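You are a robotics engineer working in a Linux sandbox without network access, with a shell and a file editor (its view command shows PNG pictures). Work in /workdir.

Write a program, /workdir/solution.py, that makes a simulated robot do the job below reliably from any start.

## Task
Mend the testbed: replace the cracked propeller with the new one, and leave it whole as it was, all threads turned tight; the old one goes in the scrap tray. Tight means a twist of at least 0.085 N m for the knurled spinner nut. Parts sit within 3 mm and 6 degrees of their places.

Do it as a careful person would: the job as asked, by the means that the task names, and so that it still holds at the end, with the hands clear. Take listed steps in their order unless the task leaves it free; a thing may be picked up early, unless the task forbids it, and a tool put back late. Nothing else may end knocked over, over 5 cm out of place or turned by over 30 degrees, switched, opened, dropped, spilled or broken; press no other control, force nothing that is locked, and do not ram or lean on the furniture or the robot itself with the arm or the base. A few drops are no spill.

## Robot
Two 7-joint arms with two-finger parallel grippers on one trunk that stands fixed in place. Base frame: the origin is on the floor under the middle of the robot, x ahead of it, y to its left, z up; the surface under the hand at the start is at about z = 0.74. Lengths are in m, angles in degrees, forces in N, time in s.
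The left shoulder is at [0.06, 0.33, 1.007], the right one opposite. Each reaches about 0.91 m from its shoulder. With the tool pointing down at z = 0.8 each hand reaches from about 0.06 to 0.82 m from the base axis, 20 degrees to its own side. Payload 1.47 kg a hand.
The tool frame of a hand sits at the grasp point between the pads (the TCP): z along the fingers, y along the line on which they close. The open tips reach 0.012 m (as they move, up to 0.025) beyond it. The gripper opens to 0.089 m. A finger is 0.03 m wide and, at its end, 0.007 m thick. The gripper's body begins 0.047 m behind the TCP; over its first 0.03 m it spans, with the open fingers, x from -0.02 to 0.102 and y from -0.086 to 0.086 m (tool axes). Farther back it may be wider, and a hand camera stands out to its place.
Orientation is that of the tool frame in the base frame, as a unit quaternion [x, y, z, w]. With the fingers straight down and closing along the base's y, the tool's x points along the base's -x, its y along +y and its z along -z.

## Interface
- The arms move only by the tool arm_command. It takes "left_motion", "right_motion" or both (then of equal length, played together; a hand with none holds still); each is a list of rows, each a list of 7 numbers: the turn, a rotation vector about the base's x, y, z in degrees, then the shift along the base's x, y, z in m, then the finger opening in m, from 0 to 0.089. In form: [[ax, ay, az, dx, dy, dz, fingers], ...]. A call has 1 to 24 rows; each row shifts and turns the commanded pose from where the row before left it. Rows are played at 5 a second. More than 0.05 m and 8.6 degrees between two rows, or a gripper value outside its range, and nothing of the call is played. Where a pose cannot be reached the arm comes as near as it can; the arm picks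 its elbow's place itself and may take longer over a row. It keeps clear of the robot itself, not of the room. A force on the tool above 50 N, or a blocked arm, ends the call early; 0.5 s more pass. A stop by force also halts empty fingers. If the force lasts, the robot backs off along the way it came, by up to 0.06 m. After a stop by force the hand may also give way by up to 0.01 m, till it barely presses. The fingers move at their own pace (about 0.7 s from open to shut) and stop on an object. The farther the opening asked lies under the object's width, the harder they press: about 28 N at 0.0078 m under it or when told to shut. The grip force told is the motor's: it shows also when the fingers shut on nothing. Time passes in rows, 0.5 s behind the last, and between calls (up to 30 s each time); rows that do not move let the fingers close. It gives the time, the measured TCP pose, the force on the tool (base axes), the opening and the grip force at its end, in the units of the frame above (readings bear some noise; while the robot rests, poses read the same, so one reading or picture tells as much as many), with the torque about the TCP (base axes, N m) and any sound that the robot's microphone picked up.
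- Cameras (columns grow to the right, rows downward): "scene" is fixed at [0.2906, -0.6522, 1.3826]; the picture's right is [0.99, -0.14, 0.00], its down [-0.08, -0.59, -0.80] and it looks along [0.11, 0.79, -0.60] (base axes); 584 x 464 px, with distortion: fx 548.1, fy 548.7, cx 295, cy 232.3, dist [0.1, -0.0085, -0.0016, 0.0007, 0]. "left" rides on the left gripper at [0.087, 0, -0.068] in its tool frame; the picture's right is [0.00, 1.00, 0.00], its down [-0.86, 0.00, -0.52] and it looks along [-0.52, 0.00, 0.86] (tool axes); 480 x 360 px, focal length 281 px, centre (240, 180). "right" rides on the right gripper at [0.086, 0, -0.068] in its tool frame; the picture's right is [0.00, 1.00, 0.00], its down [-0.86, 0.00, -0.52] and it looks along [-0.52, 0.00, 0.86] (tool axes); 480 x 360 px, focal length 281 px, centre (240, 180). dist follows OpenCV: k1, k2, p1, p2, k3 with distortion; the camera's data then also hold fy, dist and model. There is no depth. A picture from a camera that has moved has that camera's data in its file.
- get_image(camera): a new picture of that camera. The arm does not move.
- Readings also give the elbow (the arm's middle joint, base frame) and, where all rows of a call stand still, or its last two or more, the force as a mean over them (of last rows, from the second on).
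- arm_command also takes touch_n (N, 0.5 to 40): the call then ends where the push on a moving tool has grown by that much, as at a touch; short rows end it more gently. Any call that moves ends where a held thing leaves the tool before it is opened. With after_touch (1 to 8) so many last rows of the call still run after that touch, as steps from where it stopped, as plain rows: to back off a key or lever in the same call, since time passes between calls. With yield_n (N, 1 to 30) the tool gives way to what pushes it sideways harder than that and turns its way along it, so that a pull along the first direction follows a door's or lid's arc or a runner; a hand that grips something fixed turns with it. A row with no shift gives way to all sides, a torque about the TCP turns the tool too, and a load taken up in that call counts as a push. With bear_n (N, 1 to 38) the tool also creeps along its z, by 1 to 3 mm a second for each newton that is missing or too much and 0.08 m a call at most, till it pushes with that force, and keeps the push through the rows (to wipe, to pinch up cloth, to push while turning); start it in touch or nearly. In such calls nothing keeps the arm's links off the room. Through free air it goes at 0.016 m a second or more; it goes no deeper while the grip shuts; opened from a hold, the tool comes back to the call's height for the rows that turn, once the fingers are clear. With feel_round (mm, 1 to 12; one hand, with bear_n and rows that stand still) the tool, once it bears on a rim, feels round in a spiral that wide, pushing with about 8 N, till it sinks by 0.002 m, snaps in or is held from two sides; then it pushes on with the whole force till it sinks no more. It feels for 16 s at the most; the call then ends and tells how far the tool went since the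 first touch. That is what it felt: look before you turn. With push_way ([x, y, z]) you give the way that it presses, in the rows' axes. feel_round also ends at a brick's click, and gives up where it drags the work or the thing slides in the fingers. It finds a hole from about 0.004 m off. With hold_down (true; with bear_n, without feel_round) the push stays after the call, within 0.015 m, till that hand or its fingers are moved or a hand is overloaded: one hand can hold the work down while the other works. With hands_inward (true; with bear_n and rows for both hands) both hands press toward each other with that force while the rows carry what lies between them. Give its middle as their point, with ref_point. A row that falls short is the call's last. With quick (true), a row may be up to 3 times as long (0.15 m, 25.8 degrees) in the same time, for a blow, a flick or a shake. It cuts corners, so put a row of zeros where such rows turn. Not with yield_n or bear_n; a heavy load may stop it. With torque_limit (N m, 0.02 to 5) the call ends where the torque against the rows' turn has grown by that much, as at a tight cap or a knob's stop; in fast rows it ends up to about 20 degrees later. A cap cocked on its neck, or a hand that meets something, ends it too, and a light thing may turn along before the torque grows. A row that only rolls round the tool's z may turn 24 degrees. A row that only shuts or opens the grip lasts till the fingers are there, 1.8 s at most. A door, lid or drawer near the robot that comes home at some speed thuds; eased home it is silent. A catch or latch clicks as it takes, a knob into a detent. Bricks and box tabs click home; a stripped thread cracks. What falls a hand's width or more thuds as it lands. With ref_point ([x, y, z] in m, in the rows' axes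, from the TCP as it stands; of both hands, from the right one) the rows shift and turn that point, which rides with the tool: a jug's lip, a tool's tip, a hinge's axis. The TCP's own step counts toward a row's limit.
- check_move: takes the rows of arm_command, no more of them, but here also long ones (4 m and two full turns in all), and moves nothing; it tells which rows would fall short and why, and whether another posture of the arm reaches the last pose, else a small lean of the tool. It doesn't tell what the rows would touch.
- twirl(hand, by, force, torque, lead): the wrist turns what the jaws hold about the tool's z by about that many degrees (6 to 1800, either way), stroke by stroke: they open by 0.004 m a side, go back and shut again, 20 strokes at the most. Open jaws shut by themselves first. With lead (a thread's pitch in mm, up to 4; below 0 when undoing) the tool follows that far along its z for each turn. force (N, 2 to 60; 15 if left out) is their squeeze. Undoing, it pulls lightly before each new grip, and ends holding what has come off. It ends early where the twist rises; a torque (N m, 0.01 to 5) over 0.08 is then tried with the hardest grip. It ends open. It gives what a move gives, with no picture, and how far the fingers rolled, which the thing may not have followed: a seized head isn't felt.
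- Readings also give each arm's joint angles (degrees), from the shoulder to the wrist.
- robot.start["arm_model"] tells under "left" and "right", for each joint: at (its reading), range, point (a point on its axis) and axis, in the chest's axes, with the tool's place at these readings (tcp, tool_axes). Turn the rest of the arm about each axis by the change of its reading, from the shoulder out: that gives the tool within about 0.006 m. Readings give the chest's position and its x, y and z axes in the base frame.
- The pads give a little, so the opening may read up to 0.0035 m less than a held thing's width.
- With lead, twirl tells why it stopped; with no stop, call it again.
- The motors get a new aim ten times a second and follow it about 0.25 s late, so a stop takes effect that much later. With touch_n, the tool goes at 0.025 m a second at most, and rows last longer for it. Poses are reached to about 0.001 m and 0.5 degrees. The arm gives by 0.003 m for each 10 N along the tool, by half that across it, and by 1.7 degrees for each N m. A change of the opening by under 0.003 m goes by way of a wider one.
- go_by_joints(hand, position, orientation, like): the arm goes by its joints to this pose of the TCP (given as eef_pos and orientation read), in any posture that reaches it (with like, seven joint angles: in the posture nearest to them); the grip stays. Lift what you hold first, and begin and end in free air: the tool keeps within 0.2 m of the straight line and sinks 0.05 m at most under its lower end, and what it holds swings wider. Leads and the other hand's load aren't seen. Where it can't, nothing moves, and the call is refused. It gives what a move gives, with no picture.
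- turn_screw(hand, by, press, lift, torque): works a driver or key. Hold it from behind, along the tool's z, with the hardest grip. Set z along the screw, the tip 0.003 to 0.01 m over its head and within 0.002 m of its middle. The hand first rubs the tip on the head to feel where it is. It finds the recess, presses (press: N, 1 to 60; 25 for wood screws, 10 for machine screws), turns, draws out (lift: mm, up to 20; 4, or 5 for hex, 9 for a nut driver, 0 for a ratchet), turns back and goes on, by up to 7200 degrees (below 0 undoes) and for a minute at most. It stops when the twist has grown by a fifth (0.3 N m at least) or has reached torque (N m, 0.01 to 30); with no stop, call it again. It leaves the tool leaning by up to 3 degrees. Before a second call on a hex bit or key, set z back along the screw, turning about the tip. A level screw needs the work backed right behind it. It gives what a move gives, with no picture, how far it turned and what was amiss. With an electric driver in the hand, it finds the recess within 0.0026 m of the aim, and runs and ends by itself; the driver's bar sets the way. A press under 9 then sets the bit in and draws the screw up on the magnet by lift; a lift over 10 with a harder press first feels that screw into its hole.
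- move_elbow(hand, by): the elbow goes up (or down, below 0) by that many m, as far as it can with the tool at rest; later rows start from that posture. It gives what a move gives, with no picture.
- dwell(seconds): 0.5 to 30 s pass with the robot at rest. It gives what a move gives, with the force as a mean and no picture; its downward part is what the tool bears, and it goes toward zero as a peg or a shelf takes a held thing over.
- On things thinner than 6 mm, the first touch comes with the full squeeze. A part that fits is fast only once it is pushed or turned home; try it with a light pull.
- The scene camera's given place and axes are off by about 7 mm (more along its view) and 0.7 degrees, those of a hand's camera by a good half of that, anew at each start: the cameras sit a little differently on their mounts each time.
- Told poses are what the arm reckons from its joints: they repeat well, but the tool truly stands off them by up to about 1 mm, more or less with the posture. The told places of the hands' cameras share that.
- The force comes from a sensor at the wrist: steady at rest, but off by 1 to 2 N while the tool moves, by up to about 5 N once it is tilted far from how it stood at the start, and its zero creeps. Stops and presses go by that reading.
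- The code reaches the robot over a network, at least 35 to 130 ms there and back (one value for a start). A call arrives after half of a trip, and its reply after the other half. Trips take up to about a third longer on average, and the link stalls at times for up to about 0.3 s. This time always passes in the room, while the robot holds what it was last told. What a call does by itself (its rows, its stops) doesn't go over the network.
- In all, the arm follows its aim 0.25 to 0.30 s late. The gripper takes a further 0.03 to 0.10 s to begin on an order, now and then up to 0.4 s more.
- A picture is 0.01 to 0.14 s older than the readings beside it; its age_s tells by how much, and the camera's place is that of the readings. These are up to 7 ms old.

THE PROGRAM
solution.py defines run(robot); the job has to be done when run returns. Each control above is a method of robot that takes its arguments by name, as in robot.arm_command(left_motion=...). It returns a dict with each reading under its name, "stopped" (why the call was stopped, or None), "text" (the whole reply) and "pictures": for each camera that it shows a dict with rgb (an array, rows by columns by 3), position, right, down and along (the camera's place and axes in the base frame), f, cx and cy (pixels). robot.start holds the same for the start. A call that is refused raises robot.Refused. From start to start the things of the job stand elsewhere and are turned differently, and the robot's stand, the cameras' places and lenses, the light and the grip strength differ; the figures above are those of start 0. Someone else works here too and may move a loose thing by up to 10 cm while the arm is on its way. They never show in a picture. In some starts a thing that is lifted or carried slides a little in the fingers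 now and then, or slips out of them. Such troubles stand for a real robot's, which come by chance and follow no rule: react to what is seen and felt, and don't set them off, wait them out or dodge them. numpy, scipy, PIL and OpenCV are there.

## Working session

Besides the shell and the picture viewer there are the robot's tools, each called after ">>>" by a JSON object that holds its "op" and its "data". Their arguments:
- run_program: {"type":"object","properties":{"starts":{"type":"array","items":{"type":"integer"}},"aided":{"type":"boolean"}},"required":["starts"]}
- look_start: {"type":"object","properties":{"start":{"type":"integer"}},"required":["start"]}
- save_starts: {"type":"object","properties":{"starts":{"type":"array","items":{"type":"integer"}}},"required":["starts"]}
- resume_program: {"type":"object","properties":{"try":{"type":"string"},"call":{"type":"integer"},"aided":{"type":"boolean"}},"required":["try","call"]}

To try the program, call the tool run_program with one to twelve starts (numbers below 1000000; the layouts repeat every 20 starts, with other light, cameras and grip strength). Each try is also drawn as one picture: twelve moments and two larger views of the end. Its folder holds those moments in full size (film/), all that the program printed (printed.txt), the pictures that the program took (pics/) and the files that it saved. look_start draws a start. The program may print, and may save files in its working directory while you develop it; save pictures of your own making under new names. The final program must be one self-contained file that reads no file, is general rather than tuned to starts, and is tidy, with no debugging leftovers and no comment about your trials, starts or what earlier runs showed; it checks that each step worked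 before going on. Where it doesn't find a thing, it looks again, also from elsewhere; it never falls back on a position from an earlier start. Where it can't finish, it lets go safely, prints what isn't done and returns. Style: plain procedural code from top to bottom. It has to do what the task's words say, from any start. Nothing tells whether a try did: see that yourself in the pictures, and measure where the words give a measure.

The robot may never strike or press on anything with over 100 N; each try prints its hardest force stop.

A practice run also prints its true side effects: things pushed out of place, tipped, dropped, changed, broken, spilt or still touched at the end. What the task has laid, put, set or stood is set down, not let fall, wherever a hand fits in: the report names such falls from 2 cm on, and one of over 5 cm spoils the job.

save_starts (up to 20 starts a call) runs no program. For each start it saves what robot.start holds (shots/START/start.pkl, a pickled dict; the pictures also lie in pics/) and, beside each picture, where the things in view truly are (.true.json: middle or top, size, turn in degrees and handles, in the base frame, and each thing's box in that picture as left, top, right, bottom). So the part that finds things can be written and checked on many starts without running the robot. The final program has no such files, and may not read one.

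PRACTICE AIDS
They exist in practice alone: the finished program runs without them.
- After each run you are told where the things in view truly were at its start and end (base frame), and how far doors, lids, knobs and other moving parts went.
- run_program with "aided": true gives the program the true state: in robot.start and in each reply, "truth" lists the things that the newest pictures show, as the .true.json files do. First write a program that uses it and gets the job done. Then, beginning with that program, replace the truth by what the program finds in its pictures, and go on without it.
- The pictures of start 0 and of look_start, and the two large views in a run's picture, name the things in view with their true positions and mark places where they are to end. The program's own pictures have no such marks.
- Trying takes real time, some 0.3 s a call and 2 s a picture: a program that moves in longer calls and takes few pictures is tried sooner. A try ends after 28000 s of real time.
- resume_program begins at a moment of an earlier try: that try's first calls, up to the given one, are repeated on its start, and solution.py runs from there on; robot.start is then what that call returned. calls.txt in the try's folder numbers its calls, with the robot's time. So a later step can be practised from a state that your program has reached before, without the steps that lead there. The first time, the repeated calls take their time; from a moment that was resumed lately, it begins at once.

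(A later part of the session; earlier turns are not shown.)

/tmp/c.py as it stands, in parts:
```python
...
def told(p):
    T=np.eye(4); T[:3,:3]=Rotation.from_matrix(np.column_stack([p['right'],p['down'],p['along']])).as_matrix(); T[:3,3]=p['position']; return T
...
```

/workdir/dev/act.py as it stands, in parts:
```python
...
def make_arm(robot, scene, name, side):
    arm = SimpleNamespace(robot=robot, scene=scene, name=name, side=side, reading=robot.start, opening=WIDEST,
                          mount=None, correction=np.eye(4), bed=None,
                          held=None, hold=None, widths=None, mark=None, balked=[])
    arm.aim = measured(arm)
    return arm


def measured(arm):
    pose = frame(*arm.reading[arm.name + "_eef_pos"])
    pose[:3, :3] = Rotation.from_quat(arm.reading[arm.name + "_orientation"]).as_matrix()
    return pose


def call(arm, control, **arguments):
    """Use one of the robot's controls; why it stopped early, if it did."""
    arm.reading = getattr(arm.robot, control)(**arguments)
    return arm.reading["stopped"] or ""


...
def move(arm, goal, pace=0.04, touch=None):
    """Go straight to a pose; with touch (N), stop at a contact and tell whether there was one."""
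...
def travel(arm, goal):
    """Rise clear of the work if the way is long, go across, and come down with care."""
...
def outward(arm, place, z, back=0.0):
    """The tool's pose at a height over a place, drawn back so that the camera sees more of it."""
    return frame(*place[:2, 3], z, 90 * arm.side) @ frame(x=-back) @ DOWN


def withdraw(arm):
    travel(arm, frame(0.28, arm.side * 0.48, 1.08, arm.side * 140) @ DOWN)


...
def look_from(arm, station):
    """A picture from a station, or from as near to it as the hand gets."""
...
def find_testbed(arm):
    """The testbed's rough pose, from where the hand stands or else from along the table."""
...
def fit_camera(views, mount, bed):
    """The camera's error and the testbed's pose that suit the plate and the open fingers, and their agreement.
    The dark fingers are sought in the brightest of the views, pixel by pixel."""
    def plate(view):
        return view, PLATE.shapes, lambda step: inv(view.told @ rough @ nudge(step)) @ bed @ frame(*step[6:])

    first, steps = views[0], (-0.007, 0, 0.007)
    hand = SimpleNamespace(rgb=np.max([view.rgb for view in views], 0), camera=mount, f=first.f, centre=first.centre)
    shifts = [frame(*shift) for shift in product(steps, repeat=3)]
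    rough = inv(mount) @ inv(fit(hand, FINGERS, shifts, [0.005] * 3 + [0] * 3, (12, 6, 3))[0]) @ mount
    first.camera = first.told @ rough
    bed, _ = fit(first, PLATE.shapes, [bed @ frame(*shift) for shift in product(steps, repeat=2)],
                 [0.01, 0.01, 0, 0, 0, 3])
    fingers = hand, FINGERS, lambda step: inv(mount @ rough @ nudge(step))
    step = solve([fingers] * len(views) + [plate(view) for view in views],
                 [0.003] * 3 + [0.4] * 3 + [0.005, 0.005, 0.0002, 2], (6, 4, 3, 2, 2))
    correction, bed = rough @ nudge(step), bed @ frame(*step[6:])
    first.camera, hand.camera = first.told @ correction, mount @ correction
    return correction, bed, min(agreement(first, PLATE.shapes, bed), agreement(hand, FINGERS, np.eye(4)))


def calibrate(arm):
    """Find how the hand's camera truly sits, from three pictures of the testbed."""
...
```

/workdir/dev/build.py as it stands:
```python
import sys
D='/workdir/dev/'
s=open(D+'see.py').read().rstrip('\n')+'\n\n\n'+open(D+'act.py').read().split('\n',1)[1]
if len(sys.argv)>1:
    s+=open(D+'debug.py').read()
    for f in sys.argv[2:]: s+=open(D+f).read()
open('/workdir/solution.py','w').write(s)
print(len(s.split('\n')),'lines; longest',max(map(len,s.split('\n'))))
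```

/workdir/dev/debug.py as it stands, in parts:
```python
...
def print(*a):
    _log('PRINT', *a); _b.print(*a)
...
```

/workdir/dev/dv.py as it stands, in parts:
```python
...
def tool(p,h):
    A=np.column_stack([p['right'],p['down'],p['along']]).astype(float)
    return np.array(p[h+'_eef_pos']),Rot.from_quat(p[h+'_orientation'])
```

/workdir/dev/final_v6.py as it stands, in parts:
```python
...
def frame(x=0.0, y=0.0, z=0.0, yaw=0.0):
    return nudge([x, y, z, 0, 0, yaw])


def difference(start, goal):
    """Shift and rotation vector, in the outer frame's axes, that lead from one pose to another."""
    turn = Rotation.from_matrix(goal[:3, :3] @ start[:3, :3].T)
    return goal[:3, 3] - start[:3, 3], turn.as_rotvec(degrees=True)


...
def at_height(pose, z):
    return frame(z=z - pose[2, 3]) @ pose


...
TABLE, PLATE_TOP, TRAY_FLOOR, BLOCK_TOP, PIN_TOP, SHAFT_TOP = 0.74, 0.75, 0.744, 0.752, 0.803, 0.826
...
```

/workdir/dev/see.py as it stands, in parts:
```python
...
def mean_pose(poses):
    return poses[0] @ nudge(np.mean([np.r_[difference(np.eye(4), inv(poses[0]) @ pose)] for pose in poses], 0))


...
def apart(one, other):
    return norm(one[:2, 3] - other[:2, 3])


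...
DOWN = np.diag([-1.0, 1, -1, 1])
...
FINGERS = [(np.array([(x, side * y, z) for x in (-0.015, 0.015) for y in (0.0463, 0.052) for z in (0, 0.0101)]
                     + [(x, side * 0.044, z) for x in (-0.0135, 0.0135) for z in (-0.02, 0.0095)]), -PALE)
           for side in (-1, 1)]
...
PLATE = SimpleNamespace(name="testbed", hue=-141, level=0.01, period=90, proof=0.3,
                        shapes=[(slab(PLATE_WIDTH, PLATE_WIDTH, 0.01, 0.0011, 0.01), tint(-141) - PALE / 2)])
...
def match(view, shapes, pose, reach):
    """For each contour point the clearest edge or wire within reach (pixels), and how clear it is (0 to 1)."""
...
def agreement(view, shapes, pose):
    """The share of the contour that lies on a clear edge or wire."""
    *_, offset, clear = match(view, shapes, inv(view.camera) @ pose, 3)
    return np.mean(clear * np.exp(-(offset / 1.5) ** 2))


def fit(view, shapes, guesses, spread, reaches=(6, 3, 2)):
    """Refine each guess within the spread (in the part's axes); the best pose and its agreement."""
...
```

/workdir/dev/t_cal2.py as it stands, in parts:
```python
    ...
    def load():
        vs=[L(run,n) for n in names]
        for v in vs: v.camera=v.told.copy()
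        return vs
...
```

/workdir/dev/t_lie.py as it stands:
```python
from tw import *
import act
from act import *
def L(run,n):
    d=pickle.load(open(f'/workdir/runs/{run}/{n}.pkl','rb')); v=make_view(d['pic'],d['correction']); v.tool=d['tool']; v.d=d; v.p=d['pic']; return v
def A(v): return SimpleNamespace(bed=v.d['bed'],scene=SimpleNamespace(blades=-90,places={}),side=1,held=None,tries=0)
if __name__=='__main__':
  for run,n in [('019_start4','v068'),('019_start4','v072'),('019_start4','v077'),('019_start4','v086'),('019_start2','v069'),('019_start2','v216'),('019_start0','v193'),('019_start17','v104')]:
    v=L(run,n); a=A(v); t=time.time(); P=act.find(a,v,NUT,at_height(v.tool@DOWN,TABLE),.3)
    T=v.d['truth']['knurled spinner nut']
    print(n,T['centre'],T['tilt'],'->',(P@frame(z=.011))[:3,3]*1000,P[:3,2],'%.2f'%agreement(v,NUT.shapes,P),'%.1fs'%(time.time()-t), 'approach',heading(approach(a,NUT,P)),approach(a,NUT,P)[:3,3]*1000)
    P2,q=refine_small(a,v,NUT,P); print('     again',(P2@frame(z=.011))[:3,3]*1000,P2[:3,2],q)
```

View /workdir/dev/ax_out.png

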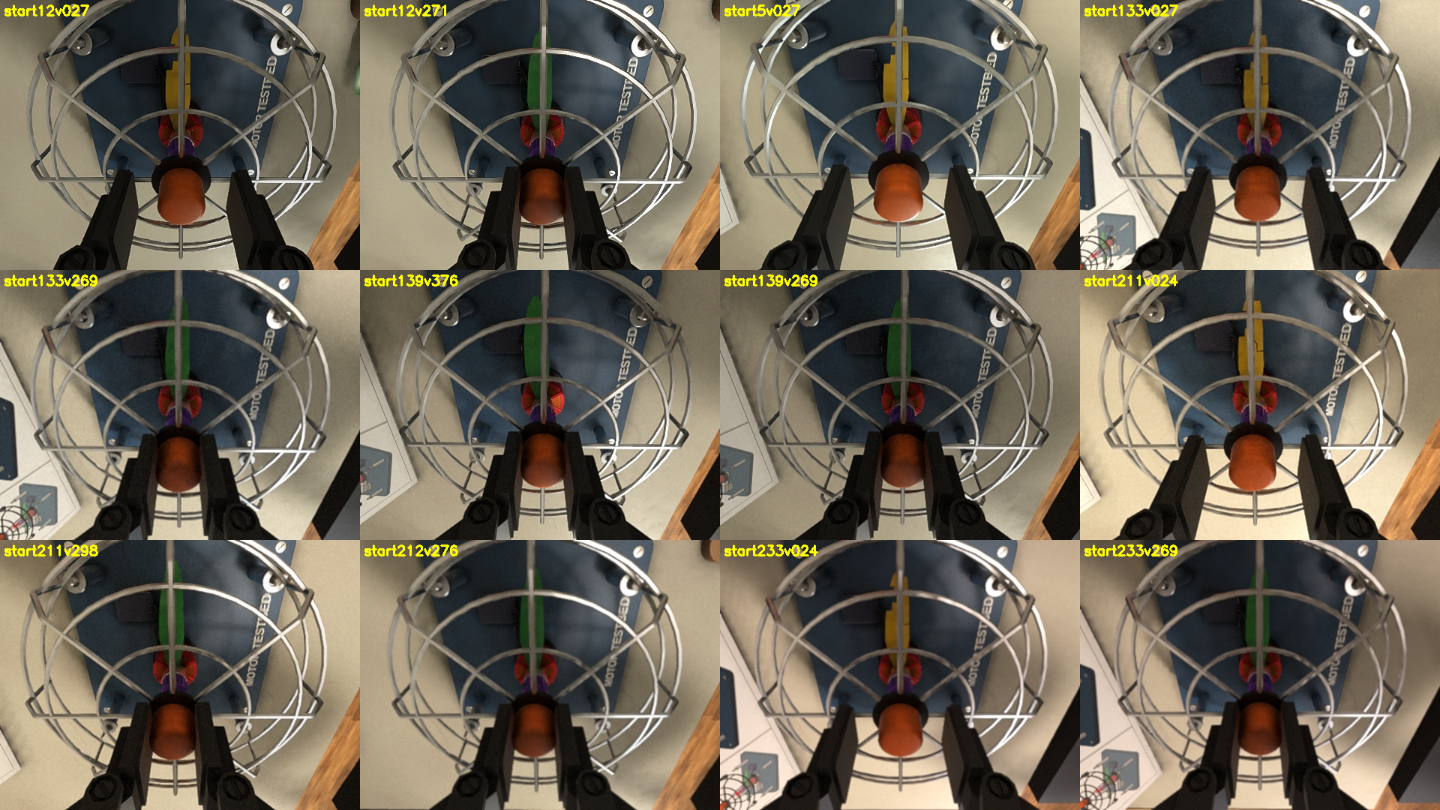

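```bash
cd /workdir/dev; cat > t_ax4.py <<'E'
from t_lie import *
import glob,os,re
run='043_start115'
print(sorted(os.path.basename(f)[:-4] for f in glob.glob(f'/workdir/runs/{run}/v0[012]*.pkl')))
corr=L(run,'v020').d['correction']; bed=L(run,'v020').d['bed']
for n in sorted(os.path.basename(f)[:-4] for f in glob.glob(f'/workdir/runs/{run}/v*.pkl')):
    v=L(run,n)
    if v.d['hand']!='left' or v.d['bed'] is None or apart(v.tool,bed)>0.08: continue
    v.camera=v.told@corr
    p,q=fit(v,PLATE.shapes,[bed],[0.002,0.002,0.003,0,0,0.3],(6,4,2))
    print(n,'z %.0f'%(v.tool[2,3]*1e3),(p[:3,3]-[.463,.15,.74])*1e3,'q%.2f'%q,v.d['held'])
E
python3 t_ax4.py; grep -E "find|hand v" ../runs/043_start115/out.txt | cut -c9-140 | grep -v "propeller\|tray"
```

```text
['v004', 'v007', 'v010', 'v013', 'v016', 'v020', 'v024']
v007 z 1000 [ 0.54 -0.67  2.35] q0.69 None
v010 z 965 [ 1.15 -0.27  2.29] q0.68 None
v013 z 940 [ 0.8  -0.16  2.03] q0.68 None
v020 z 916 [ 0.94 -1.17  2.23] q0.48 None
v024 z 883 [ 0.94 -0.27  2.23] q0.43 None
v043 z 864 [ 0.97 -0.7   2.29] q0.52 None
v046 z 882 [ 1.04 -1.    2.32] q0.55 None
v050 z 846 [ 1.19 -0.66  2.08] q0.45 None
v076 z 873 [1.59 0.33 2.37] q0.54 None
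v080 z 838 [1.72 0.38 2.23] q0.48 None
v195 z 870 [1.7  0.45 2.48] q0.50 washer
v199 z 858 [1.6  0.33 2.48] q0.47 washer
v205 z 873 [1.73 0.33 2.58] q0.53 None
v220 z 871 [1.81 0.53 2.66] q0.49 nut
v224 z 858 [1.7  0.29 2.46] q0.46 nut
v231 z 887 [1.62 0.59 2.45] q0.56 None
v241 z 888 [1.57 0.78 2.24] q0.56 None
v245 z 864 [1.57 0.65 2.32] q0.48 None
v260 z 932 [1.57 0.62 2.3 ] q0.46 guard
v264 z 899 [1.86 0.66 2.71] q0.46 guard
v269 z 884 [1.48 0.71 2.63] q0.43 guard
v273 z 916 [1.91 0.6  2.43] q0.48 None
1 find_testbed left
  find v020 guard (0.4632 0.1493 0.7943 y0.2 t0.4) err [ 0.4 -0.4  2.3] y0.2 q 0.68 0.8s
  hand v024 guard d [-0.5  1.1  0.1] [-0.3 -0.2 -0.1] q 0.57 (0.4631 0.1498 0.7940 y90.3 t0.4) err [ 0.4 -0.1  2. ] y0.3
  hand v031 guard d [-0.1 -0.1 -0. ] [ 0.3  0.2 -0.1] q 0.52 (0.4818 0.3664 0.7690 y90.2 t0.2) err [ 0.7 -0.6  2. ] y0.2
  find v038 guard (0.4832 0.3648 0.7421 y0.2 t0.7) err [ 0.9 -0.7  2.1] y0.2 q 0.65 0.9s
  find v046 nut (0.4638 0.1498 0.8190 y90.1 t0.0) err [ 0.8 -0.2  0. ] y0.1 q 0.53 0.1s
  hand v050 nut d [ 0.   0.  -2.8] [ 0. -0.  0.] q 0.28 (0.4642 0.1496 0.8214 y90.2 t0.0) err [ 1.2 -0.4  2.4] y0.2
  find v071 nut (0.3228 0.2002 0.7400 y90.1 t0.0) err [0.8 1.2 0. ] y0.1 q 0.87 0.1s
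  find v076 washer (0.4646 0.1509 0.8110 y90.2 t0.0) err [1.6 0.9 0. ] y0.2 q 0.44 0.1s
  hand v080 washer d [ 0.   0.  -1.7] [-0.  0.  0.] q 0.54 (0.4648 0.1507 0.8129 y90.1 t0.3) err [1.8 0.7 1.9] y0.1
  find v095 washer (0.3150 0.1504 0.7400 y90.2 t0.0) err [1.  1.4 0. ] y0.2 q 0.96 0.1s
  find v185 washer (0.3152 0.1502 0.7400 y90.2 t0.0) err [1.2 1.2 0. ] y0.2 q 0.94 0.1s
  hand v189 washer d [ 0.  -0.  -0.6] [-0. -0. -0.] q 0.81 (0.3157 0.1498 0.7410 y90.2 t0.1) err [1.7 0.8 1. ] y0.2
  hand v195 washer d [ 0.   0.  -0.8] [-0.  0. -0.] q 0.73 (0.4632 0.1499 0.8434 y90.2 t0.1) err [1.2 0.9 1.4] y0.2
  hand v199 washer d [ 0.   0.  -0.7] [-0.  0.  0.] q 0.77 (0.4645 0.1513 0.8322 y90.2 t0.1) err [0.5 1.3 1.2] y0.2
  find v205 washer (0.4639 0.1519 0.8110 y90.2 t0.0) err [0.9 1.9 0. ] y0.2 q 0.50 0.1s
  find v210 nut (0.3225 0.2000 0.7400 y90.1 t0.0) err [0.5 1.  0. ] y0.1 q 0.85 0.1s
  hand v214 nut d [ 0.   0.  -0.4] [-0.  0. -0.] q 0.52 (0.3222 0.2004 0.7401 y90.1 t0.1) err [0.2 1.4 0.1] y0.1
  hand v220 nut d [ 0.   0.  -0.2] [-0. -0.  0.] q 0.27 (0.4641 0.1524 0.8433 y90.1 t0.1) err [1.1 2.4 1.3] y0.1
  hand v224 nut d [-0.   0.  -0.5] [ 0.  0. -0.] q 0.24 (0.4641 0.1521 0.8313 y90.1 t0.1) err [1.1 2.1 1.3] y0.1
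  find v231 nut (0.4640 0.1516 0.8250 y90.1 t0.0) err [1.  1.6 2. ] y0.1 q 0.63 0.1s
  find v241 nut (0.4645 0.1514 0.8190 y90.2 t0.0) err [1.5 1.4 0. ] y0.2 q 0.48 0.0s
  find v250 guard (0.4838 0.3660 0.7427 y0.1 t0.5) err [1.5 0.2 2.7] y0.1 q 0.64 0.7s
  hand v254 guard d [0.4 0.3 0.2] [-0.3 -0.1 -0. ] q 0.52 (0.4834 0.3661 0.7427 y90.4 t0.2) err [1.3 0.2 2.7] y0.4
  hand v260 guard d [0.2 0.1 0.5] [-0.6 -0.3 -0.2] q 0.54 (0.4649 0.1518 0.8427 y90.2 t0.6) err [0.3 0.7 2.7] y0.2
  hand v264 guard d [-0.1  0.1  0. ] [-0.1 -0.1 -0. ] q 0.57 (0.4642 0.1525 0.8092 y90.2 t0.2) err [1.4 0.4 2.2] y0.2
  hand v269 guard d [-0.2  0.7 -0.2] [-0.6 -0.2  0. ] q 0.56 (0.4640 0.1509 0.7944 y90.2 t0.2) err [ 1.1 -0.2  2.4] y0.2
  find v273 guard (0.4645 0.1512 0.7945 y0.1 t0.1) err [1.6 0.2 2.5] y0.1 q 0.68 0.9s
```

```bash
cd /workdir/dev; cat > t_ax5.py <<'E'
from t_lie import *
import glob,os,re
ims=[]
for run in ('043_start115','043_start254'):
    V=[L(run,n) for n in sorted(os.path.basename(f)[:-4] for f in glob.glob(f'/workdir/runs/{run}/v0[01]*.pkl'))]
    corr=V[-1].d['correction']; views=V[1:4]
    mount=mean_pose([inv(v.tool)@v.told for v in views])
    hand=SimpleNamespace(rgb=np.max([v.rgb for v in views],0),camera=mount@corr,f=views[0].f,centre=views[0].centre)
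    im=cv2.resize(np.uint8(np.clip(hand.rgb[170:,60:420],0,1.3)**.6*200)[...,::-1],None,fx=4,fy=4,interpolation=cv2.INTER_CUBIC)
    pts,nrm,flat,off,clear=match(hand,FINGERS,inv(hand.camera),3)
    for f,nn,o,c in zip(flat,nrm,off,clear):
        cv2.circle(im,tuple(np.int32((f+.5-[60,170])*4)),2,(0,int(255*c),int(255*(1-c))),-1)
    print(run,views[0].f,agreement(hand,FINGERS,np.eye(4)),mount[:3,3]*1e3)
    ims.append(im[:480])
cv2.imwrite('ax5.png',np.vstack(ims))
E
python3 t_ax5.py; ls ../shots | tr '\n' ' '; grep -m3 " w 0.0" ../runs/043_start115/out.txt | cut -c1-120
```

```text
043_start115 281.4 0.6037127920950033 [ 86.6   -0.58 -67.62]
043_start254 281.4 0.597998675880596 [ 86.2   -0.13 -67.76]
0 1 10 1000 1001 1002 1003 1004 1005 1006 1007 1008 1009 104 11 12 13 14 15 16 17 18 19 2 200 201 202 203 204 205 206 207 208 209 210 211 212 213 214 215 216 217 218 220 221 222 223 224 225 226 227 228 229 230 231 232 233 234 235 236 237 238 239 240 241 242 243 244 245 246 247 248 249 250 251 252 253 254 255 256 257 258 259 260 261 262 263 264 265 266 267 268 269 270 271 272 273 274 275 276 277 278 279 280 281 282 283 284 285 286 287 288 289 290 291 292 293 294 295 296 297 298 299 3 4 5 6 7 8 9   49.8    #34 arm_command [0.4825, 0.3647, 0.8305] w 0.0242 F [-0.2, 0.0, -1.0] ['stopped in row 10 (left hand): touch']
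 149.8    #52 twirl [0.4638, 0.1501, 0.8482] w 0.0281 F [-0.4, -0.4, -0.1] ['fingers rolled: -1000.0', 'strokes: 7'] [29
 221.0    #54 twirl [0.4636, 0.1503, 0.8507] w 0.0261 F [-0.9, 0.0, -0.3] ['fingers rolled: -900.0', 'strokes: 6'] [21, 
```

View /workdir/dev/ax5.png

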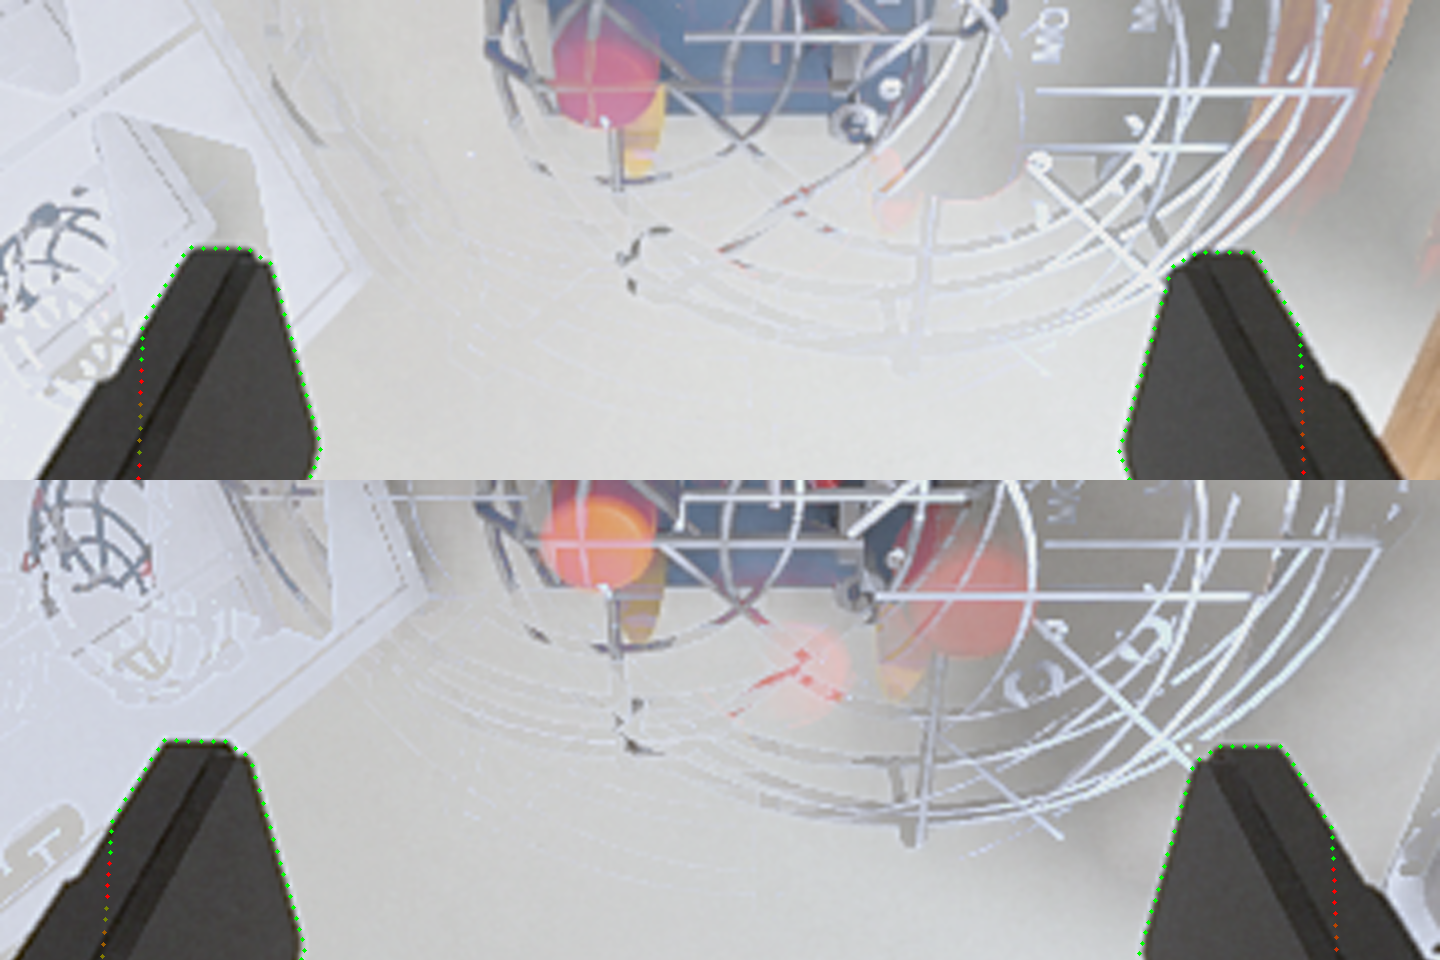

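```bash
cd /workdir/dev; python3 - <<'E'
s=open('act.py').read()
s=s.replace("[0.003] * 3 + [0.4] * 3 + [0.005, 0.005, 0.0002, 2], (6, 4, 3, 2, 2))","[0.003] * 3 + [0.4] * 3 + [0.005, 0.005, 0.002, 2], (6, 4, 3, 2, 2))")
open('act.py','w').write(s)
E
cat > t_sag.py <<'E'
from t_lie import *
import glob,os,collections,importlib.util
from multiprocessing import Pool
sp=importlib.util.spec_from_file_location('old','/workdir/dev/final_v6.py'); old=importlib.util.module_from_spec(sp); sp.loader.exec_module(old)
def one(job):
    run,hand=job
    V=[(os.path.basename(f)[:-4],pickle.load(open(f,'rb'))) for f in sorted(glob.glob(f'/workdir/runs/{run}/v*.pkl'))]
    V=[(n,d) for n,d in V if d['hand']==hand and d['bed'] is not None]
    cal=[n for n,d in V if np.allclose(d['correction'],np.eye(4))]
    if len(cal)!=3: return None
    out={}
    for k,M in (('old',old),('new',act)):
        views=[L(run,n) for n in cal]; mount=mean_pose([inv(v.tool)@v.told for v in views])
        corr,bed,q=M.fit_camera(views,mount,views[0].d['bed'])
        off=frame(z=TABLE-bed[2,3]) if k=='new' else np.eye(4); b=at_height(bed,TABLE)
        T=np.round((b[:2,3]-[.013,0])/.05)*.05+[.013,0]; rows=[]
        for n,d in V:
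            if n in cal or apart(d['tool'],b)>0.03 or d['tool'][2,3]>0.935 or 0.879<d['tool'][2,3]<0.885: continue
            v=L(run,n); v.camera=off@v.told@corr
            p,qq=fit(v,PLATE.shapes,[b],[0.002,0.002,0.001,0,0,0.3],(4,2,2)); rows.append(np.r_[(p[:2,3]-T)*1e3,(p[2,3]-TABLE)*1e3,qq])
        out[k]=(bed[2,3]-TABLE)*1e3,q,np.r_[difference(np.eye(4),corr)]*[1e3,1e3,1e3,1,1,1],np.array(rows).reshape(-1,4),(b[:2,3]-T)*1e3
    return job,out
if __name__=='__main__':
    J=[(os.path.basename(r),h) for g in ('036','043','038','028','029') for r in sorted(glob.glob(f'/workdir/runs/{g}_*')) for h in ('left','right')]
    O=[o for o in Pool(2).map(one,J) if o]; print(len(O))
    z=np.array([o['new'][0] for j,o in O]); print('sag mean %.2f sd %.2f'%(z.mean(),z.std()),np.sort(z)[[0,1,2,-4,-3,-2,-1]])
    for k in ('old','new'):
        r=np.vstack([o[k][3] for j,o in O]); dev=np.vstack([o[k][3][:,:2]-o[k][4] for j,o in O]); c=np.array([o[k][2] for j,o in O])
        print(k,'cal q min %.2f'%min(o[k][1] for j,o in O),'corr sd',c.std(0),'| low views',len(r),'xy rms %.2f'%np.sqrt((r[:,:2]**2).sum(1).mean()),'from cal rms %.2f max %.2f'%(np.sqrt((dev**2).sum(1).mean()),norm(dev,axis=1).max()),'z mean %.2f sd %.2f max %.2f'%(r[:,2].mean(),r[:,2].std(),abs(r[:,2]).max()),'q min %.2f'%r[:,3].min())
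    for j,o in O:
        if abs(o['new'][0])>0.9: print(j,'sag %.1f'%o['new'][0],o['old'][2],o['new'][2],o['new'][3].mean(0) if len(o['new'][3]) else '')
E
time python3 t_sag.py
```

```text
86
sag mean 0.45 sd 0.60 [-0.87 -0.76 -0.75  1.34  1.6   2.41  2.6 ]
old cal q min 0.47 corr sd [2.31 2.3  4.72 0.26 0.23 0.25] | low views 595 xy rms 0.80 from cal rms 0.48 max 2.31 z mean 0.36 sd 0.69 max 2.82 q min 0.32
new cal q min 0.47 corr sd [2.32 2.31 4.71 0.27 0.23 0.25] | low views 595 xy rms 1.01 from cal rms 0.45 max 2.05 z mean -0.23 sd 0.25 max 1.06 q min 0.32
('036_start101', 'left') sag 1.2 [ 0.38  1.21 -7.34  0.09  0.09 -0.31] [ 0.55  0.99 -7.29 -0.03  0.02 -0.3 ] [-0.26  0.76 -0.47  0.54]
('036_start106', 'right') sag 1.3 [-5.84 -0.06  1.54  0.2   0.04  0.11] [-6.02 -0.21  1.59  0.11  0.12  0.09] [-0.01  0.37 -0.53  0.51]
('036_start115', 'left') sag 2.6 [ 0.09  0.09 -6.12 -0.29  0.13 -0.26] [ 0.8  -0.51 -5.95 -0.62 -0.16 -0.17] [ 1.8   1.87 -0.02  0.49]
('036_start122', 'left') sag 0.9 [ 1.   -3.06  4.33  0.19 -0.12  0.02] [ 1.14 -3.26  4.4   0.07 -0.18  0.04] [-0.    0.67 -0.47  0.51]
('036_start125', 'left') sag 0.9 [ 4.38  4.72  4.13 -0.2   0.07  0.13] [ 4.55  4.58  4.18 -0.29 -0.    0.15] [-0.02  0.86 -0.57  0.48]
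('043_start115', 'left') sag 2.4 [ 0.25  0.27 -6.15 -0.19  0.01 -0.22] [ 0.32 -0.23 -6.02 -0.47 -0.01 -0.19] [1.56 1.34 0.06 0.49]
('043_start223', 'left') sag 0.9 [ 2.9   0.67 -6.07 -0.34  0.08  0.45] [ 2.87  0.48 -6.02 -0.44  0.09  0.45] [ 0.21  1.48 -0.66  0.51]
('043_start254', 'left') sag 1.0 [ 1.3   0.5  -1.32  0.36 -0.63 -0.16] [ 1.3   0.3  -1.27  0.24 -0.63 -0.16] [ 0.86  0.74 -0.04  0.5 ]
('038_start200', 'left') sag 1.1 [ 1.81 -3.33 -3.26 -0.11  0.45 -0.  ] [ 1.82 -3.53 -3.2  -0.22  0.45  0.  ] 
('038_start204', 'left') sag 0.9 [-1.74 -2.48 -5.74  0.04 -0.2  -0.54] [-1.75 -2.62 -5.7  -0.04 -0.2  -0.53] 
('038_start204', 'right') sag 0.9 [2.57 4.06 2.04 0.15 0.09 0.1 ] [2.58 4.   2.05 0.11 0.09 0.1 ] 
('038_start210', 'left') sag 1.0 [-0.15 -3.47  1.71 -0.25  0.11  0.13] [-0.11 -3.66  1.77 -0.36  0.1   0.14] 
('028_start11', 'left') sag 0.9 [ 0.96  0.11 -5.36  0.29 -0.09 -0.17] [ 1.11 -0.03 -5.32  0.2  -0.15 -0.15] [-0.17  0.3  -0.58  0.57]
('029_start3', 'left') sag 1.6 [-1.6  -1.67  1.2   0.15  0.31  0.17] [-1.35 -1.91  1.25  0.01  0.21  0.21] [-0.04  0.65 -0.53  0.52]
('029_start5', 'left') sag 1.0 [-0.07  0.64  9.26  0.02  0.28 -0.34] [ 0.15  0.5   9.3  -0.06  0.18 -0.32] [ 0.11  0.41 -0.46  0.48]
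real	1m55.172s
user	3m42.920s
sys	0m1.737s
```

```bash
cd /workdir/dev; python3 - <<'E'
s=open('act.py').read()
s=s.replace("[0.003] * 3 + [0.4] * 3 + [0.005, 0.005, 0.002, 2], (6, 4, 3, 2, 2))","[0.003] * 3 + [0.4] * 3 + [0.005, 0.005, 0.0002, 2], (6, 4, 3, 2, 2))")
open('act.py','w').write(s)
E
cat > t_touch.py <<'E'

def _run(robot):
    scene = SimpleNamespace(blades=-90, places={}, guard_rest=None, guard_spots=[])
    left, right = make_arm(robot, scene, "left", 1), make_arm(robot, scene, "right", -1)
    withdraw(right); left.bed = find_testbed(left); calibrate(left)
    left.opening = 0.05
    v = look_from(left, outward(left, left.bed, 0.92))
    p, q = fit(v, PLATE.shapes, [left.bed], [0.002, 0.002, 0.002, 0, 0, 0.3], (4, 2, 2))
    left.opening = 0.01
    spot_ = at_height(left.bed @ frame(0, 0.16, 0, 90), 0.775) @ DOWN
    travel(left, spot_)
    move(left, at_height(spot_, 0.755), pace=0.0006, touch=2)
    call(left, 'dwell', seconds=1)
    print('seen plate z err %.2f  touch z %.2f  Fz %.1f' % ((p[2, 3] - TABLE) * 1e3, measured(left)[2, 3] * 1e3, left.reading['left_ft_force'][2]))
    move(left, at_height(spot_, 0.85))
E
python3 build.py debug t_touch.py
```

```text
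1193 lines; longest 309
```

>>> {"op": "run_program", "data": {"starts": [115,254,3,296,14]}}

```text
start 115: the program crashed; ended at 29 s after 20 calls; force stops 0; side effects: ts guard is still touched; picture: runs/046_start115/film.png
truly, at the start (base frame, m): new propeller middle [0.394, -0.09, 0.756], turned -73.0 degrees; thick washer middle [0.463, 0.15, 0.815], turned -90.0 degrees; wire guard middle [0.463, 0.15, 0.833], turned -90.0 degrees; knurled spinner nut middle [0.463, 0.15, 0.83], turned -90.0 degrees; cracked propeller middle [0.463, 0.15, 0.806], turned -90.0 degrees; scrap top [0.498, -0.08, 0.744], turned -90.0 degrees; propeller block middle [0.394, -0.09, 0.748], turned -73.0 degrees; scrap tray middle [0.498, -0.08, 0.751], turned -90.0 degrees; motor carton middle [0.388, -0.29, 0.75], turned -84.0 degrees
truly, at the end (base frame, m): thick washer middle [0.463, 0.15, 0.815], turned -90.0 degrees; wire guard middle [0.463, 0.15, 0.833], turned -90.0 degrees; knurled spinner nut middle [0.463, 0.15, 0.83], turned -90.0 degrees; cracked propeller middle [0.463, 0.15, 0.806], turned -90.0 degrees; yellow plug middle [0.525, 0.57, 0.746], turned -180.0 degrees; blue plug middle [0.415, 0.587, 0.746], turned -180.0 degrees; red plug middle [0.47, 0.632, 0.746], turned -180.0 degrees; green plug middle [0.36, 0.62, 0.746], turned -180.0 degrees; teal mailer left front ear middle [0.321, -0.479, 0.741], turned to -0.0 degrees (shut 90.0, open 0.0); teal mailer front wall middle [0.32, -0.58, 0.741], turned to 0.0 degrees (shut 90.0, open 0.0); teal mailer left outer wall middle [0.399, -0.466, 0.741], turned to -0.0 degrees (shut 90.0, open 0.0); testbed leaflet middle [0.777, 0.125, 0.873], turned -74.0 degrees; teal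 mailer left wall top middle [0.399, -0.432, 0.741], turned to -0.0 degrees (shut 90.0, open 0.0); teal mailer left inner wall middle [0.399, -0.399, 0.741], turned to -0.0 degrees (shut 90.0, open 0.0); teal mailer middle [0.399, -0.58, 0.741], turned -90.0 degrees; teal mailer right front ear middle [0.321, -0.681, 0.741], turned to -0.0 degrees (shut 90.0, open 0.0)
truly, parts that move: teal mailer left outer wall turns from 90 (shut) to 0 (open) degrees: -0 at the start, -0 to -0 on the way, -0 at the end; teal mailer left wall top turns from 90 (shut) to 0 (open) degrees: -0 at the start, -0 to -0 on the way, -0 at the end; teal mailer left inner wall turns from 90 (shut) to 0 (open) degrees: -0 at the start, -0 to -0 on the way, -0 at the end; teal mailer left back ear turns from 90 (shut) to 0 (open) degrees: 0 at the start, 0 to 0 on the way, 0 at the end; teal mailer left lid wing turns from 90 (shut) to 0 (open) degrees: 0 at the start, 0 to 0 on the way, 0 at the end; teal mailer lid turns from 90 (shut) to 0 (open) degrees: -0 at the start, -0 to -0 on the way, -0 at the end; teal mailer left front ear turns from 90 (shut) to 0 (open) degrees: -0 at the start, -0 to -0 on the way, -0 at the end; teal mailer front wall turns from 90 (shut) to 0 (open) degrees: 0 at the start, 0 to 0 on the way, 0 at the end
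Traceback (most recent call last):
  File "solution.py", line 1155, in run
    try: _run(_Rec(robot))
         ~~~~^^^^^^^^^^^^^
  File "solution.py", line 1188, in _run
    travel(left, spot_)
    ~~~~~~^^^^^^^^^^^^^
  File "solution.py", line 425, in travel
    ease(arm, goal)
    ~~~~^^^^^^^^^^^
  File "solution.py", line 409, in ease
    raise Mishap(f"the {arm.name} hand met something on its way")
<run_path>.Mishap: the left hand met something on its way

start 254: the program crashed; ended at 28 s after 20 calls; force stops 0; side effects: ts guard is still touched; picture: runs/046_start254/film.png
truly, at the start (base frame, m): new propeller middle [0.244, -0.087, 0.756], turned -97.0 degrees; thick washer middle [0.413, 0.1, 0.815], turned -90.0 degrees; wire guard middle [0.413, 0.1, 0.833], turned -90.0 degrees; knurled spinner nut middle [0.413, 0.1, 0.83], turned -90.0 degrees; cracked propeller middle [0.413, 0.1, 0.806], turned -90.0 degrees; scrap top [0.448, -0.13, 0.744], turned -90.0 degrees; scrap tray middle [0.448, -0.13, 0.751], turned -90.0 degrees; motor carton middle [0.338, -0.34, 0.75], turned -84.0 degrees; propeller block middle [0.244, -0.087, 0.748], turned -97.0 degrees; testbed leaflet middle [0.681, -0.002, 0.873], turned -80.0 degrees; yellow plug middle [0.475, 0.52, 0.746], turned -180.0 degrees; teal mailer left inner wall middle [0.349, -0.449, 0.741], turned to -0.0 degrees (shut 90.0, open 0.0); blue plug middle [0.365, 0.537, 0.746], turned -180.0 degrees
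truly, at the end (base frame, m): new propeller middle [0.244, -0.087, 0.756], turned -97.0 degrees; thick washer middle [0.413, 0.1, 0.815], turned -90.0 degrees; wire guard middle [0.413, 0.1, 0.833], turned -90.0 degrees; knurled spinner nut middle [0.413, 0.1, 0.83], turned -90.0 degrees; cracked propeller middle [0.413, 0.1, 0.806], turned -90.0 degrees; teal mailer left front ear middle [0.271, -0.529, 0.741], turned to -0.0 degrees (shut 90.0, open 0.0); teal mailer left wall top middle [0.349, -0.482, 0.741], turned to -0.0 degrees (shut 90.0, open 0.0); teal mailer left inner wall middle [0.349, -0.449, 0.741], turned to -0.0 degrees (shut 90.0, open 0.0); teal mailer left outer wall middle [0.349, -0.516, 0.741], turned to -0.0 degrees (shut 90.0, open 0.0); motor carton middle [0.338, -0.34, 0.75], turned -84.0 degrees; teal mailer front wall middle [0.27, -0.63, 0.741], turned to 0.0 degrees (shut 90.0, open 0.0); testbed leaflet middle [0.681, -0.002, 0.873], turned -80.0 degrees; teal mailer left back ear middle [0.427, -0.529, 0.741], turned to 0.0 degrees (shut 90.0, open 0.0); teal mailer middle [0.349, -0.63, 0.741], turned -90.0 degrees; propeller block middle [0.244, -0.087, 0.748], turned -97.0 degrees; teal mailer back wall middle [0.428, -0.63, 0.741], turned to -0.0 degrees (shut 90.0, open 0.0)
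truly, parts that move: teal mailer left inner wall turns from 90 (shut) to 0 (open) degrees: -0 at the start, -0 to -0 on the way, -0 at the end; teal mailer left front ear turns from 90 (shut) to 0 (open) degrees: -0 at the start, -0 to -0 on the way, -0 at the end; teal mailer left wall top turns from 90 (shut) to 0 (open) degrees: -0 at the start, -0 to -0 on the way, -0 at the end; teal mailer left outer wall turns from 90 (shut) to 0 (open) degrees: -0 at the start, -0 to -0 on the way, -0 at the end; teal mailer front wall turns from 90 (shut) to 0 (open) degrees: 0 at the start, 0 to 0 on the way, 0 at the end; teal mailer left back ear turns from 90 (shut) to 0 (open) degrees: 0 at the start, 0 to 0 on the way, 0 at the end; teal mailer back wall turns from 90 (shut) to 0 (open) degrees: -0 at the start, -0 to -0 on the way, -0 at the end; teal mailer left lid wing turns from 90 (shut) to 0 (open) degrees: 0 at the start, 0 to 0 on the way, 0 at the end
Traceback (most recent call last):
  File "solution.py", line 1155, in run
    try: _run(_Rec(robot))
         ~~~~^^^^^^^^^^^^^
  File "solution.py", line 1188, in _run
    travel(left, spot_)
    ~~~~~~^^^^^^^^^^^^^
  File "solution.py", line 425, in travel
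    ease(arm, goal)
    ~~~~^^^^^^^^^^^
  File "solution.py", line 409, in ease
    raise Mishap(f"the {arm.name} hand met something on its way")
<run_path>.Mishap: the left hand met something on its way

start 3: the program crashed; ended at 29 s after 20 calls; force stops 0; side effects: ts guard is still touched; picture: runs/046_start3/film.png
truly, at the start (base frame, m): new propeller middle [0.327, -0.001, 0.756], turned -102.0 degrees; thick washer middle [0.413, 0.2, 0.815], turned -90.0 degrees; wire guard middle [0.413, 0.2, 0.833], turned -90.0 degrees; knurled spinner nut middle [0.413, 0.2, 0.83], turned -90.0 degrees; cracked propeller middle [0.413, 0.2, 0.806], turned -90.0 degrees; scrap top [0.448, -0.03, 0.744], turned -90.0 degrees; scrap tray middle [0.448, -0.03, 0.751], turned -90.0 degrees; propeller block middle [0.327, -0.001, 0.748], turned -102.0 degrees; testbed leaflet middle [0.696, 0.223, 0.873], turned -70.0 degrees; motor carton middle [0.338, -0.24, 0.75], turned -84.0 degrees
truly, at the end (base frame, m): new propeller middle [0.327, -0.001, 0.756], turned -102.0 degrees; thick washer middle [0.413, 0.2, 0.815], turned -90.0 degrees; wire guard middle [0.413, 0.2, 0.833], turned -90.0 degrees; knurled spinner nut middle [0.413, 0.2, 0.83], turned -90.0 degrees; cracked propeller middle [0.413, 0.2, 0.806], turned -90.0 degrees; scrap top [0.448, -0.03, 0.744], turned -90.0 degrees; testbed leaflet middle [0.696, 0.223, 0.873], turned -70.0 degrees; teal mailer front wall middle [0.27, -0.53, 0.741], turned to 0.0 degrees (shut 90.0, open 0.0); teal mailer left front ear middle [0.271, -0.429, 0.741], turned to -0.0 degrees (shut 90.0, open 0.0); teal mailer middle [0.349, -0.53, 0.741], turned -90.0 degrees; teal mailer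 left outer wall middle [0.349, -0.416, 0.741], turned to -0.0 degrees (shut 90.0, open 0.0); teal mailer left wall top middle [0.349, -0.382, 0.741], turned to -0.0 degrees (shut 90.0, open 0.0); teal mailer left inner wall middle [0.349, -0.349, 0.741], turned to -0.0 degrees (shut 90.0, open 0.0); teal mailer right front ear middle [0.271, -0.631, 0.741], turned to -0.0 degrees (shut 90.0, open 0.0); teal mailer left back ear middle [0.427, -0.429, 0.741], turned to 0.0 degrees (shut 90.0, open 0.0); propeller block middle [0.327, -0.001, 0.748], turned -102.0 degrees
truly, parts that move: teal mailer front wall turns from 90 (shut) to 0 (open) degrees: 0 at the start, 0 to 0 on the way, 0 at the end; teal mailer left front ear turns from 90 (shut) to 0 (open) degrees: -0 at the start, -0 to -0 on the way, -0 at the end; teal mailer left outer wall turns from 90 (shut) to 0 (open) degrees: -0 at the start, -0 to -0 on the way, -0 at the end; teal mailer left wall top turns from 90 (shut) to 0 (open) degrees: -0 at the start, -0 to -0 on the way, -0 at the end; teal mailer left inner wall turns from 90 (shut) to 0 (open) degrees: -0 at the start, -0 to -0 on the way, -0 at the end; teal mailer left back ear turns from 90 (shut) to 0 (open) degrees: 0 at the start, 0 to 0 on the way, 0 at the end; teal mailer back wall turns from 90 (shut) to 0 (open) degrees: -0 at the start, -0 to -0 on the way, -0 at the end; teal mailer right outer wall turns from 90 (shut) to 0 (open) degrees: -0 at the start, -0 to -0 on the way, -0 at the end
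Traceback (most recent call last):
  File "solution.py", line 1155, in run
    try: _run(_Rec(robot))
         ~~~~^^^^^^^^^^^^^
  File "solution.py", line 1188, in _run
    travel(left, spot_)
    ~~~~~~^^^^^^^^^^^^^
  File "solution.py", line 425, in travel
    ease(arm, goal)
    ~~~~^^^^^^^^^^^
  File "solution.py", line 409, in ease
    raise Mishap(f"the {arm.name} hand met something on its way")
<run_path>.Mishap: the left hand met something on its way

start 296: the program crashed; ended at 33 s after 23 calls; force stops 0; side effects: ts guard is still touched; picture: runs/046_start296/film.png
truly, at the start (base frame, m): new propeller middle [0.334, -0.216, 0.756], turned -84.0 degrees; thick washer middle [0.413, 0.0, 0.815], turned -90.0 degrees; wire guard middle [0.413, 0.0, 0.833], turned -90.0 degrees; knurled spinner nut middle [0.413, 0.0, 0.83], turned -90.0 degrees; cracked propeller middle [0.413, 0.0, 0.806], turned -90.0 degrees; scrap top [0.448, -0.23, 0.744], turned -90.0 degrees; testbed leaflet middle [0.637, 0.014, 0.873], turned -89.0 degrees; propeller block middle [0.334, -0.216, 0.748], turned -84.0 degrees; scrap tray middle [0.448, -0.23, 0.751], turned -90.0 degrees; motor carton middle [0.338, -0.44, 0.75], turned -84.0 degrees
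truly, at the end (base frame, m): new propeller middle [0.334, -0.216, 0.756], turned -84.0 degrees; thick washer middle [0.413, 0.0, 0.815], turned -90.0 degrees; wire guard middle [0.413, 0.0, 0.833], turned -90.0 degrees; knurled spinner nut middle [0.413, 0.0, 0.83], turned -90.0 degrees; cracked propeller middle [0.413, 0.0, 0.806], turned -90.0 degrees; scrap top [0.448, -0.23, 0.744], turned -90.0 degrees; testbed leaflet middle [0.637, 0.014, 0.873], turned -89.0 degrees; yellow plug middle [0.475, 0.42, 0.746], turned -180.0 degrees; blue plug middle [0.365, 0.437, 0.746], turned -180.0 degrees; red plug middle [0.42, 0.482, 0.746], turned -180.0 degrees; green plug middle [0.31, 0.47, 0.746], turned -180.0 degrees; motor carton middle [0.338, -0.44, 0.75], turned -84.0 degrees; teal mailer left inner wall middle [0.349, -0.549, 0.741], turned to -0.0 degrees (shut 90.0, open 0.0); teal mailer left wall top middle [0.349, -0.582, 0.741], turned to -0.0 degrees (shut 90.0, open 0.0); teal mailer left front ear middle [0.271, -0.629, 0.741], turned to -0.0 degrees (shut 90.0, open 0.0); teal mailer left outer wall middle [0.349, -0.616, 0.741], turned to -0.0 degrees (shut 90.0, open 0.0)
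truly, parts that move: teal mailer left inner wall turns from 90 (shut) to 0 (open) degrees: -0 at the start, -0 to -0 on the way, -0 at the end; teal mailer left wall top turns from 90 (shut) to 0 (open) degrees: -0 at the start, -0 to -0 on the way, -0 at the end; teal mailer left outer wall turns from 90 (shut) to 0 (open) degrees: -0 at the start, -0 to -0 on the way, -0 at the end; teal mailer left back ear turns from 90 (shut) to 0 (open) degrees: 0 at the start, 0 to 0 on the way, 0 at the end; teal mailer left lid wing turns from 90 (shut) to 0 (open) degrees: 0 at the start, 0 to 0 on the way, 0 at the end; teal mailer left front ear turns from 90 (shut) to 0 (open) degrees: -0 at the start, -0 to -0 on the way, -0 at the end
Traceback (most recent call last):
  File "solution.py", line 1155, in run
    try: _run(_Rec(robot))
         ~~~~^^^^^^^^^^^^^
  File "solution.py", line 1188, in _run
    travel(left, spot_)
    ~~~~~~^^^^^^^^^^^^^
  File "solution.py", line 425, in travel
    ease(arm, goal)
    ~~~~^^^^^^^^^^^
  File "solution.py", line 409, in ease
    raise Mishap(f"the {arm.name} hand met something on its way")
<run_path>.Mishap: the left hand met something on its way

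start 14: the program crashed; ended at 29 s after 20 calls; force stops 0; side effects: ts guard is still touched; picture: runs/046_start14/film.png
truly, at the start (base frame, m): new propeller middle [0.244, -0.087, 0.756], turned -97.0 degrees; thick washer middle [0.413, 0.1, 0.815], turned -90.0 degrees; wire guard middle [0.413, 0.1, 0.833], turned -90.0 degrees; knurled spinner nut middle [0.413, 0.1, 0.83], turned -90.0 degrees; cracked propeller middle [0.413, 0.1, 0.806], turned -90.0 degrees; scrap top [0.448, -0.13, 0.744], turned -90.0 degrees; scrap tray middle [0.448, -0.13, 0.751], turned -90.0 degrees; propeller block middle [0.244, -0.087, 0.748], turned -97.0 degrees; testbed leaflet middle [0.681, -0.003, 0.873], turned -80.0 degrees; motor carton middle [0.338, -0.34, 0.75], turned -84.0 degrees
truly, at the end (base frame, m): new propeller middle [0.244, -0.087, 0.756], turned -97.0 degrees; thick washer middle [0.413, 0.1, 0.815], turned -90.0 degrees; wire guard middle [0.413, 0.1, 0.833], turned -90.0 degrees; knurled spinner nut middle [0.413, 0.1, 0.83], turned -90.0 degrees; cracked propeller middle [0.413, 0.1, 0.806], turned -90.0 degrees; teal mailer left front ear middle [0.271, -0.529, 0.741], turned to -0.0 degrees (shut 90.0, open 0.0); teal mailer left wall top middle [0.349, -0.482, 0.741], turned to -0.0 degrees (shut 90.0, open 0.0); teal mailer left inner wall middle [0.349, -0.449, 0.741], turned to -0.0 degrees (shut 90.0, open 0.0); teal mailer left outer wall middle [0.349, -0.516, 0.741], turned to -0.0 degrees (shut 90.0, open 0.0); teal mailer front wall middle [0.269, -0.63, 0.741], turned to 0.0 degrees (shut 90.0, open 0.0); testbed leaflet middle [0.681, -0.003, 0.873], turned -80.0 degrees; teal mailer left back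 ear middle [0.426, -0.529, 0.741], turned to 0.0 degrees (shut 90.0, open 0.0); teal mailer middle [0.349, -0.63, 0.741], turned -90.0 degrees; propeller block middle [0.244, -0.087, 0.748], turned -97.0 degrees; scrap tray middle [0.448, -0.13, 0.751], turned -90.0 degrees; teal mailer back wall middle [0.428, -0.63, 0.741], turned to -0.0 degrees (shut 90.0, open 0.0)
truly, parts that move: teal mailer left front ear turns from 90 (shut) to 0 (open) degrees: -0 at the start, -0 to -0 on the way, -0 at the end; teal mailer left wall top turns from 90 (shut) to 0 (open) degrees: -0 at the start, -0 to -0 on the way, -0 at the end; teal mailer left inner wall turns from 90 (shut) to 0 (open) degrees: -0 at the start, -0 to -0 on the way, -0 at the end; teal mailer left outer wall turns from 90 (shut) to 0 (open) degrees: -0 at the start, -0 to -0 on the way, -0 at the end; teal mailer front wall turns from 90 (shut) to 0 (open) degrees: 0 at the start, 0 to 0 on the way, 0 at the end; teal mailer left back ear turns from 90 (shut) to 0 (open) degrees: 0 at the start, 0 to 0 on the way, 0 at the end; teal mailer back wall turns from 90 (shut) to 0 (open) degrees: -0 at the start, -0 to -0 on the way, -0 at the end
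Traceback (most recent call last):
  File "solution.py", line 1155, in run
    try: _run(_Rec(robot))
         ~~~~^^^^^^^^^^^^^
  File "solution.py", line 1188, in _run
    travel(left, spot_)
    ~~~~~~^^^^^^^^^^^^^
  File "solution.py", line 425, in travel
    ease(arm, goal)
    ~~~~^^^^^^^^^^^
  File "solution.py", line 409, in ease
    raise Mishap(f"the {arm.name} hand met something on its way")
<run_path>.Mishap: the left hand met something on its way
```

```bash
cd /workdir/dev; sed -i 's/frame(0, 0.16, 0, 90)/frame(0, 0.235, 0, 30)/' t_touch.py; python3 build.py debug t_touch.py
```

```text
1193 lines; longest 309
```

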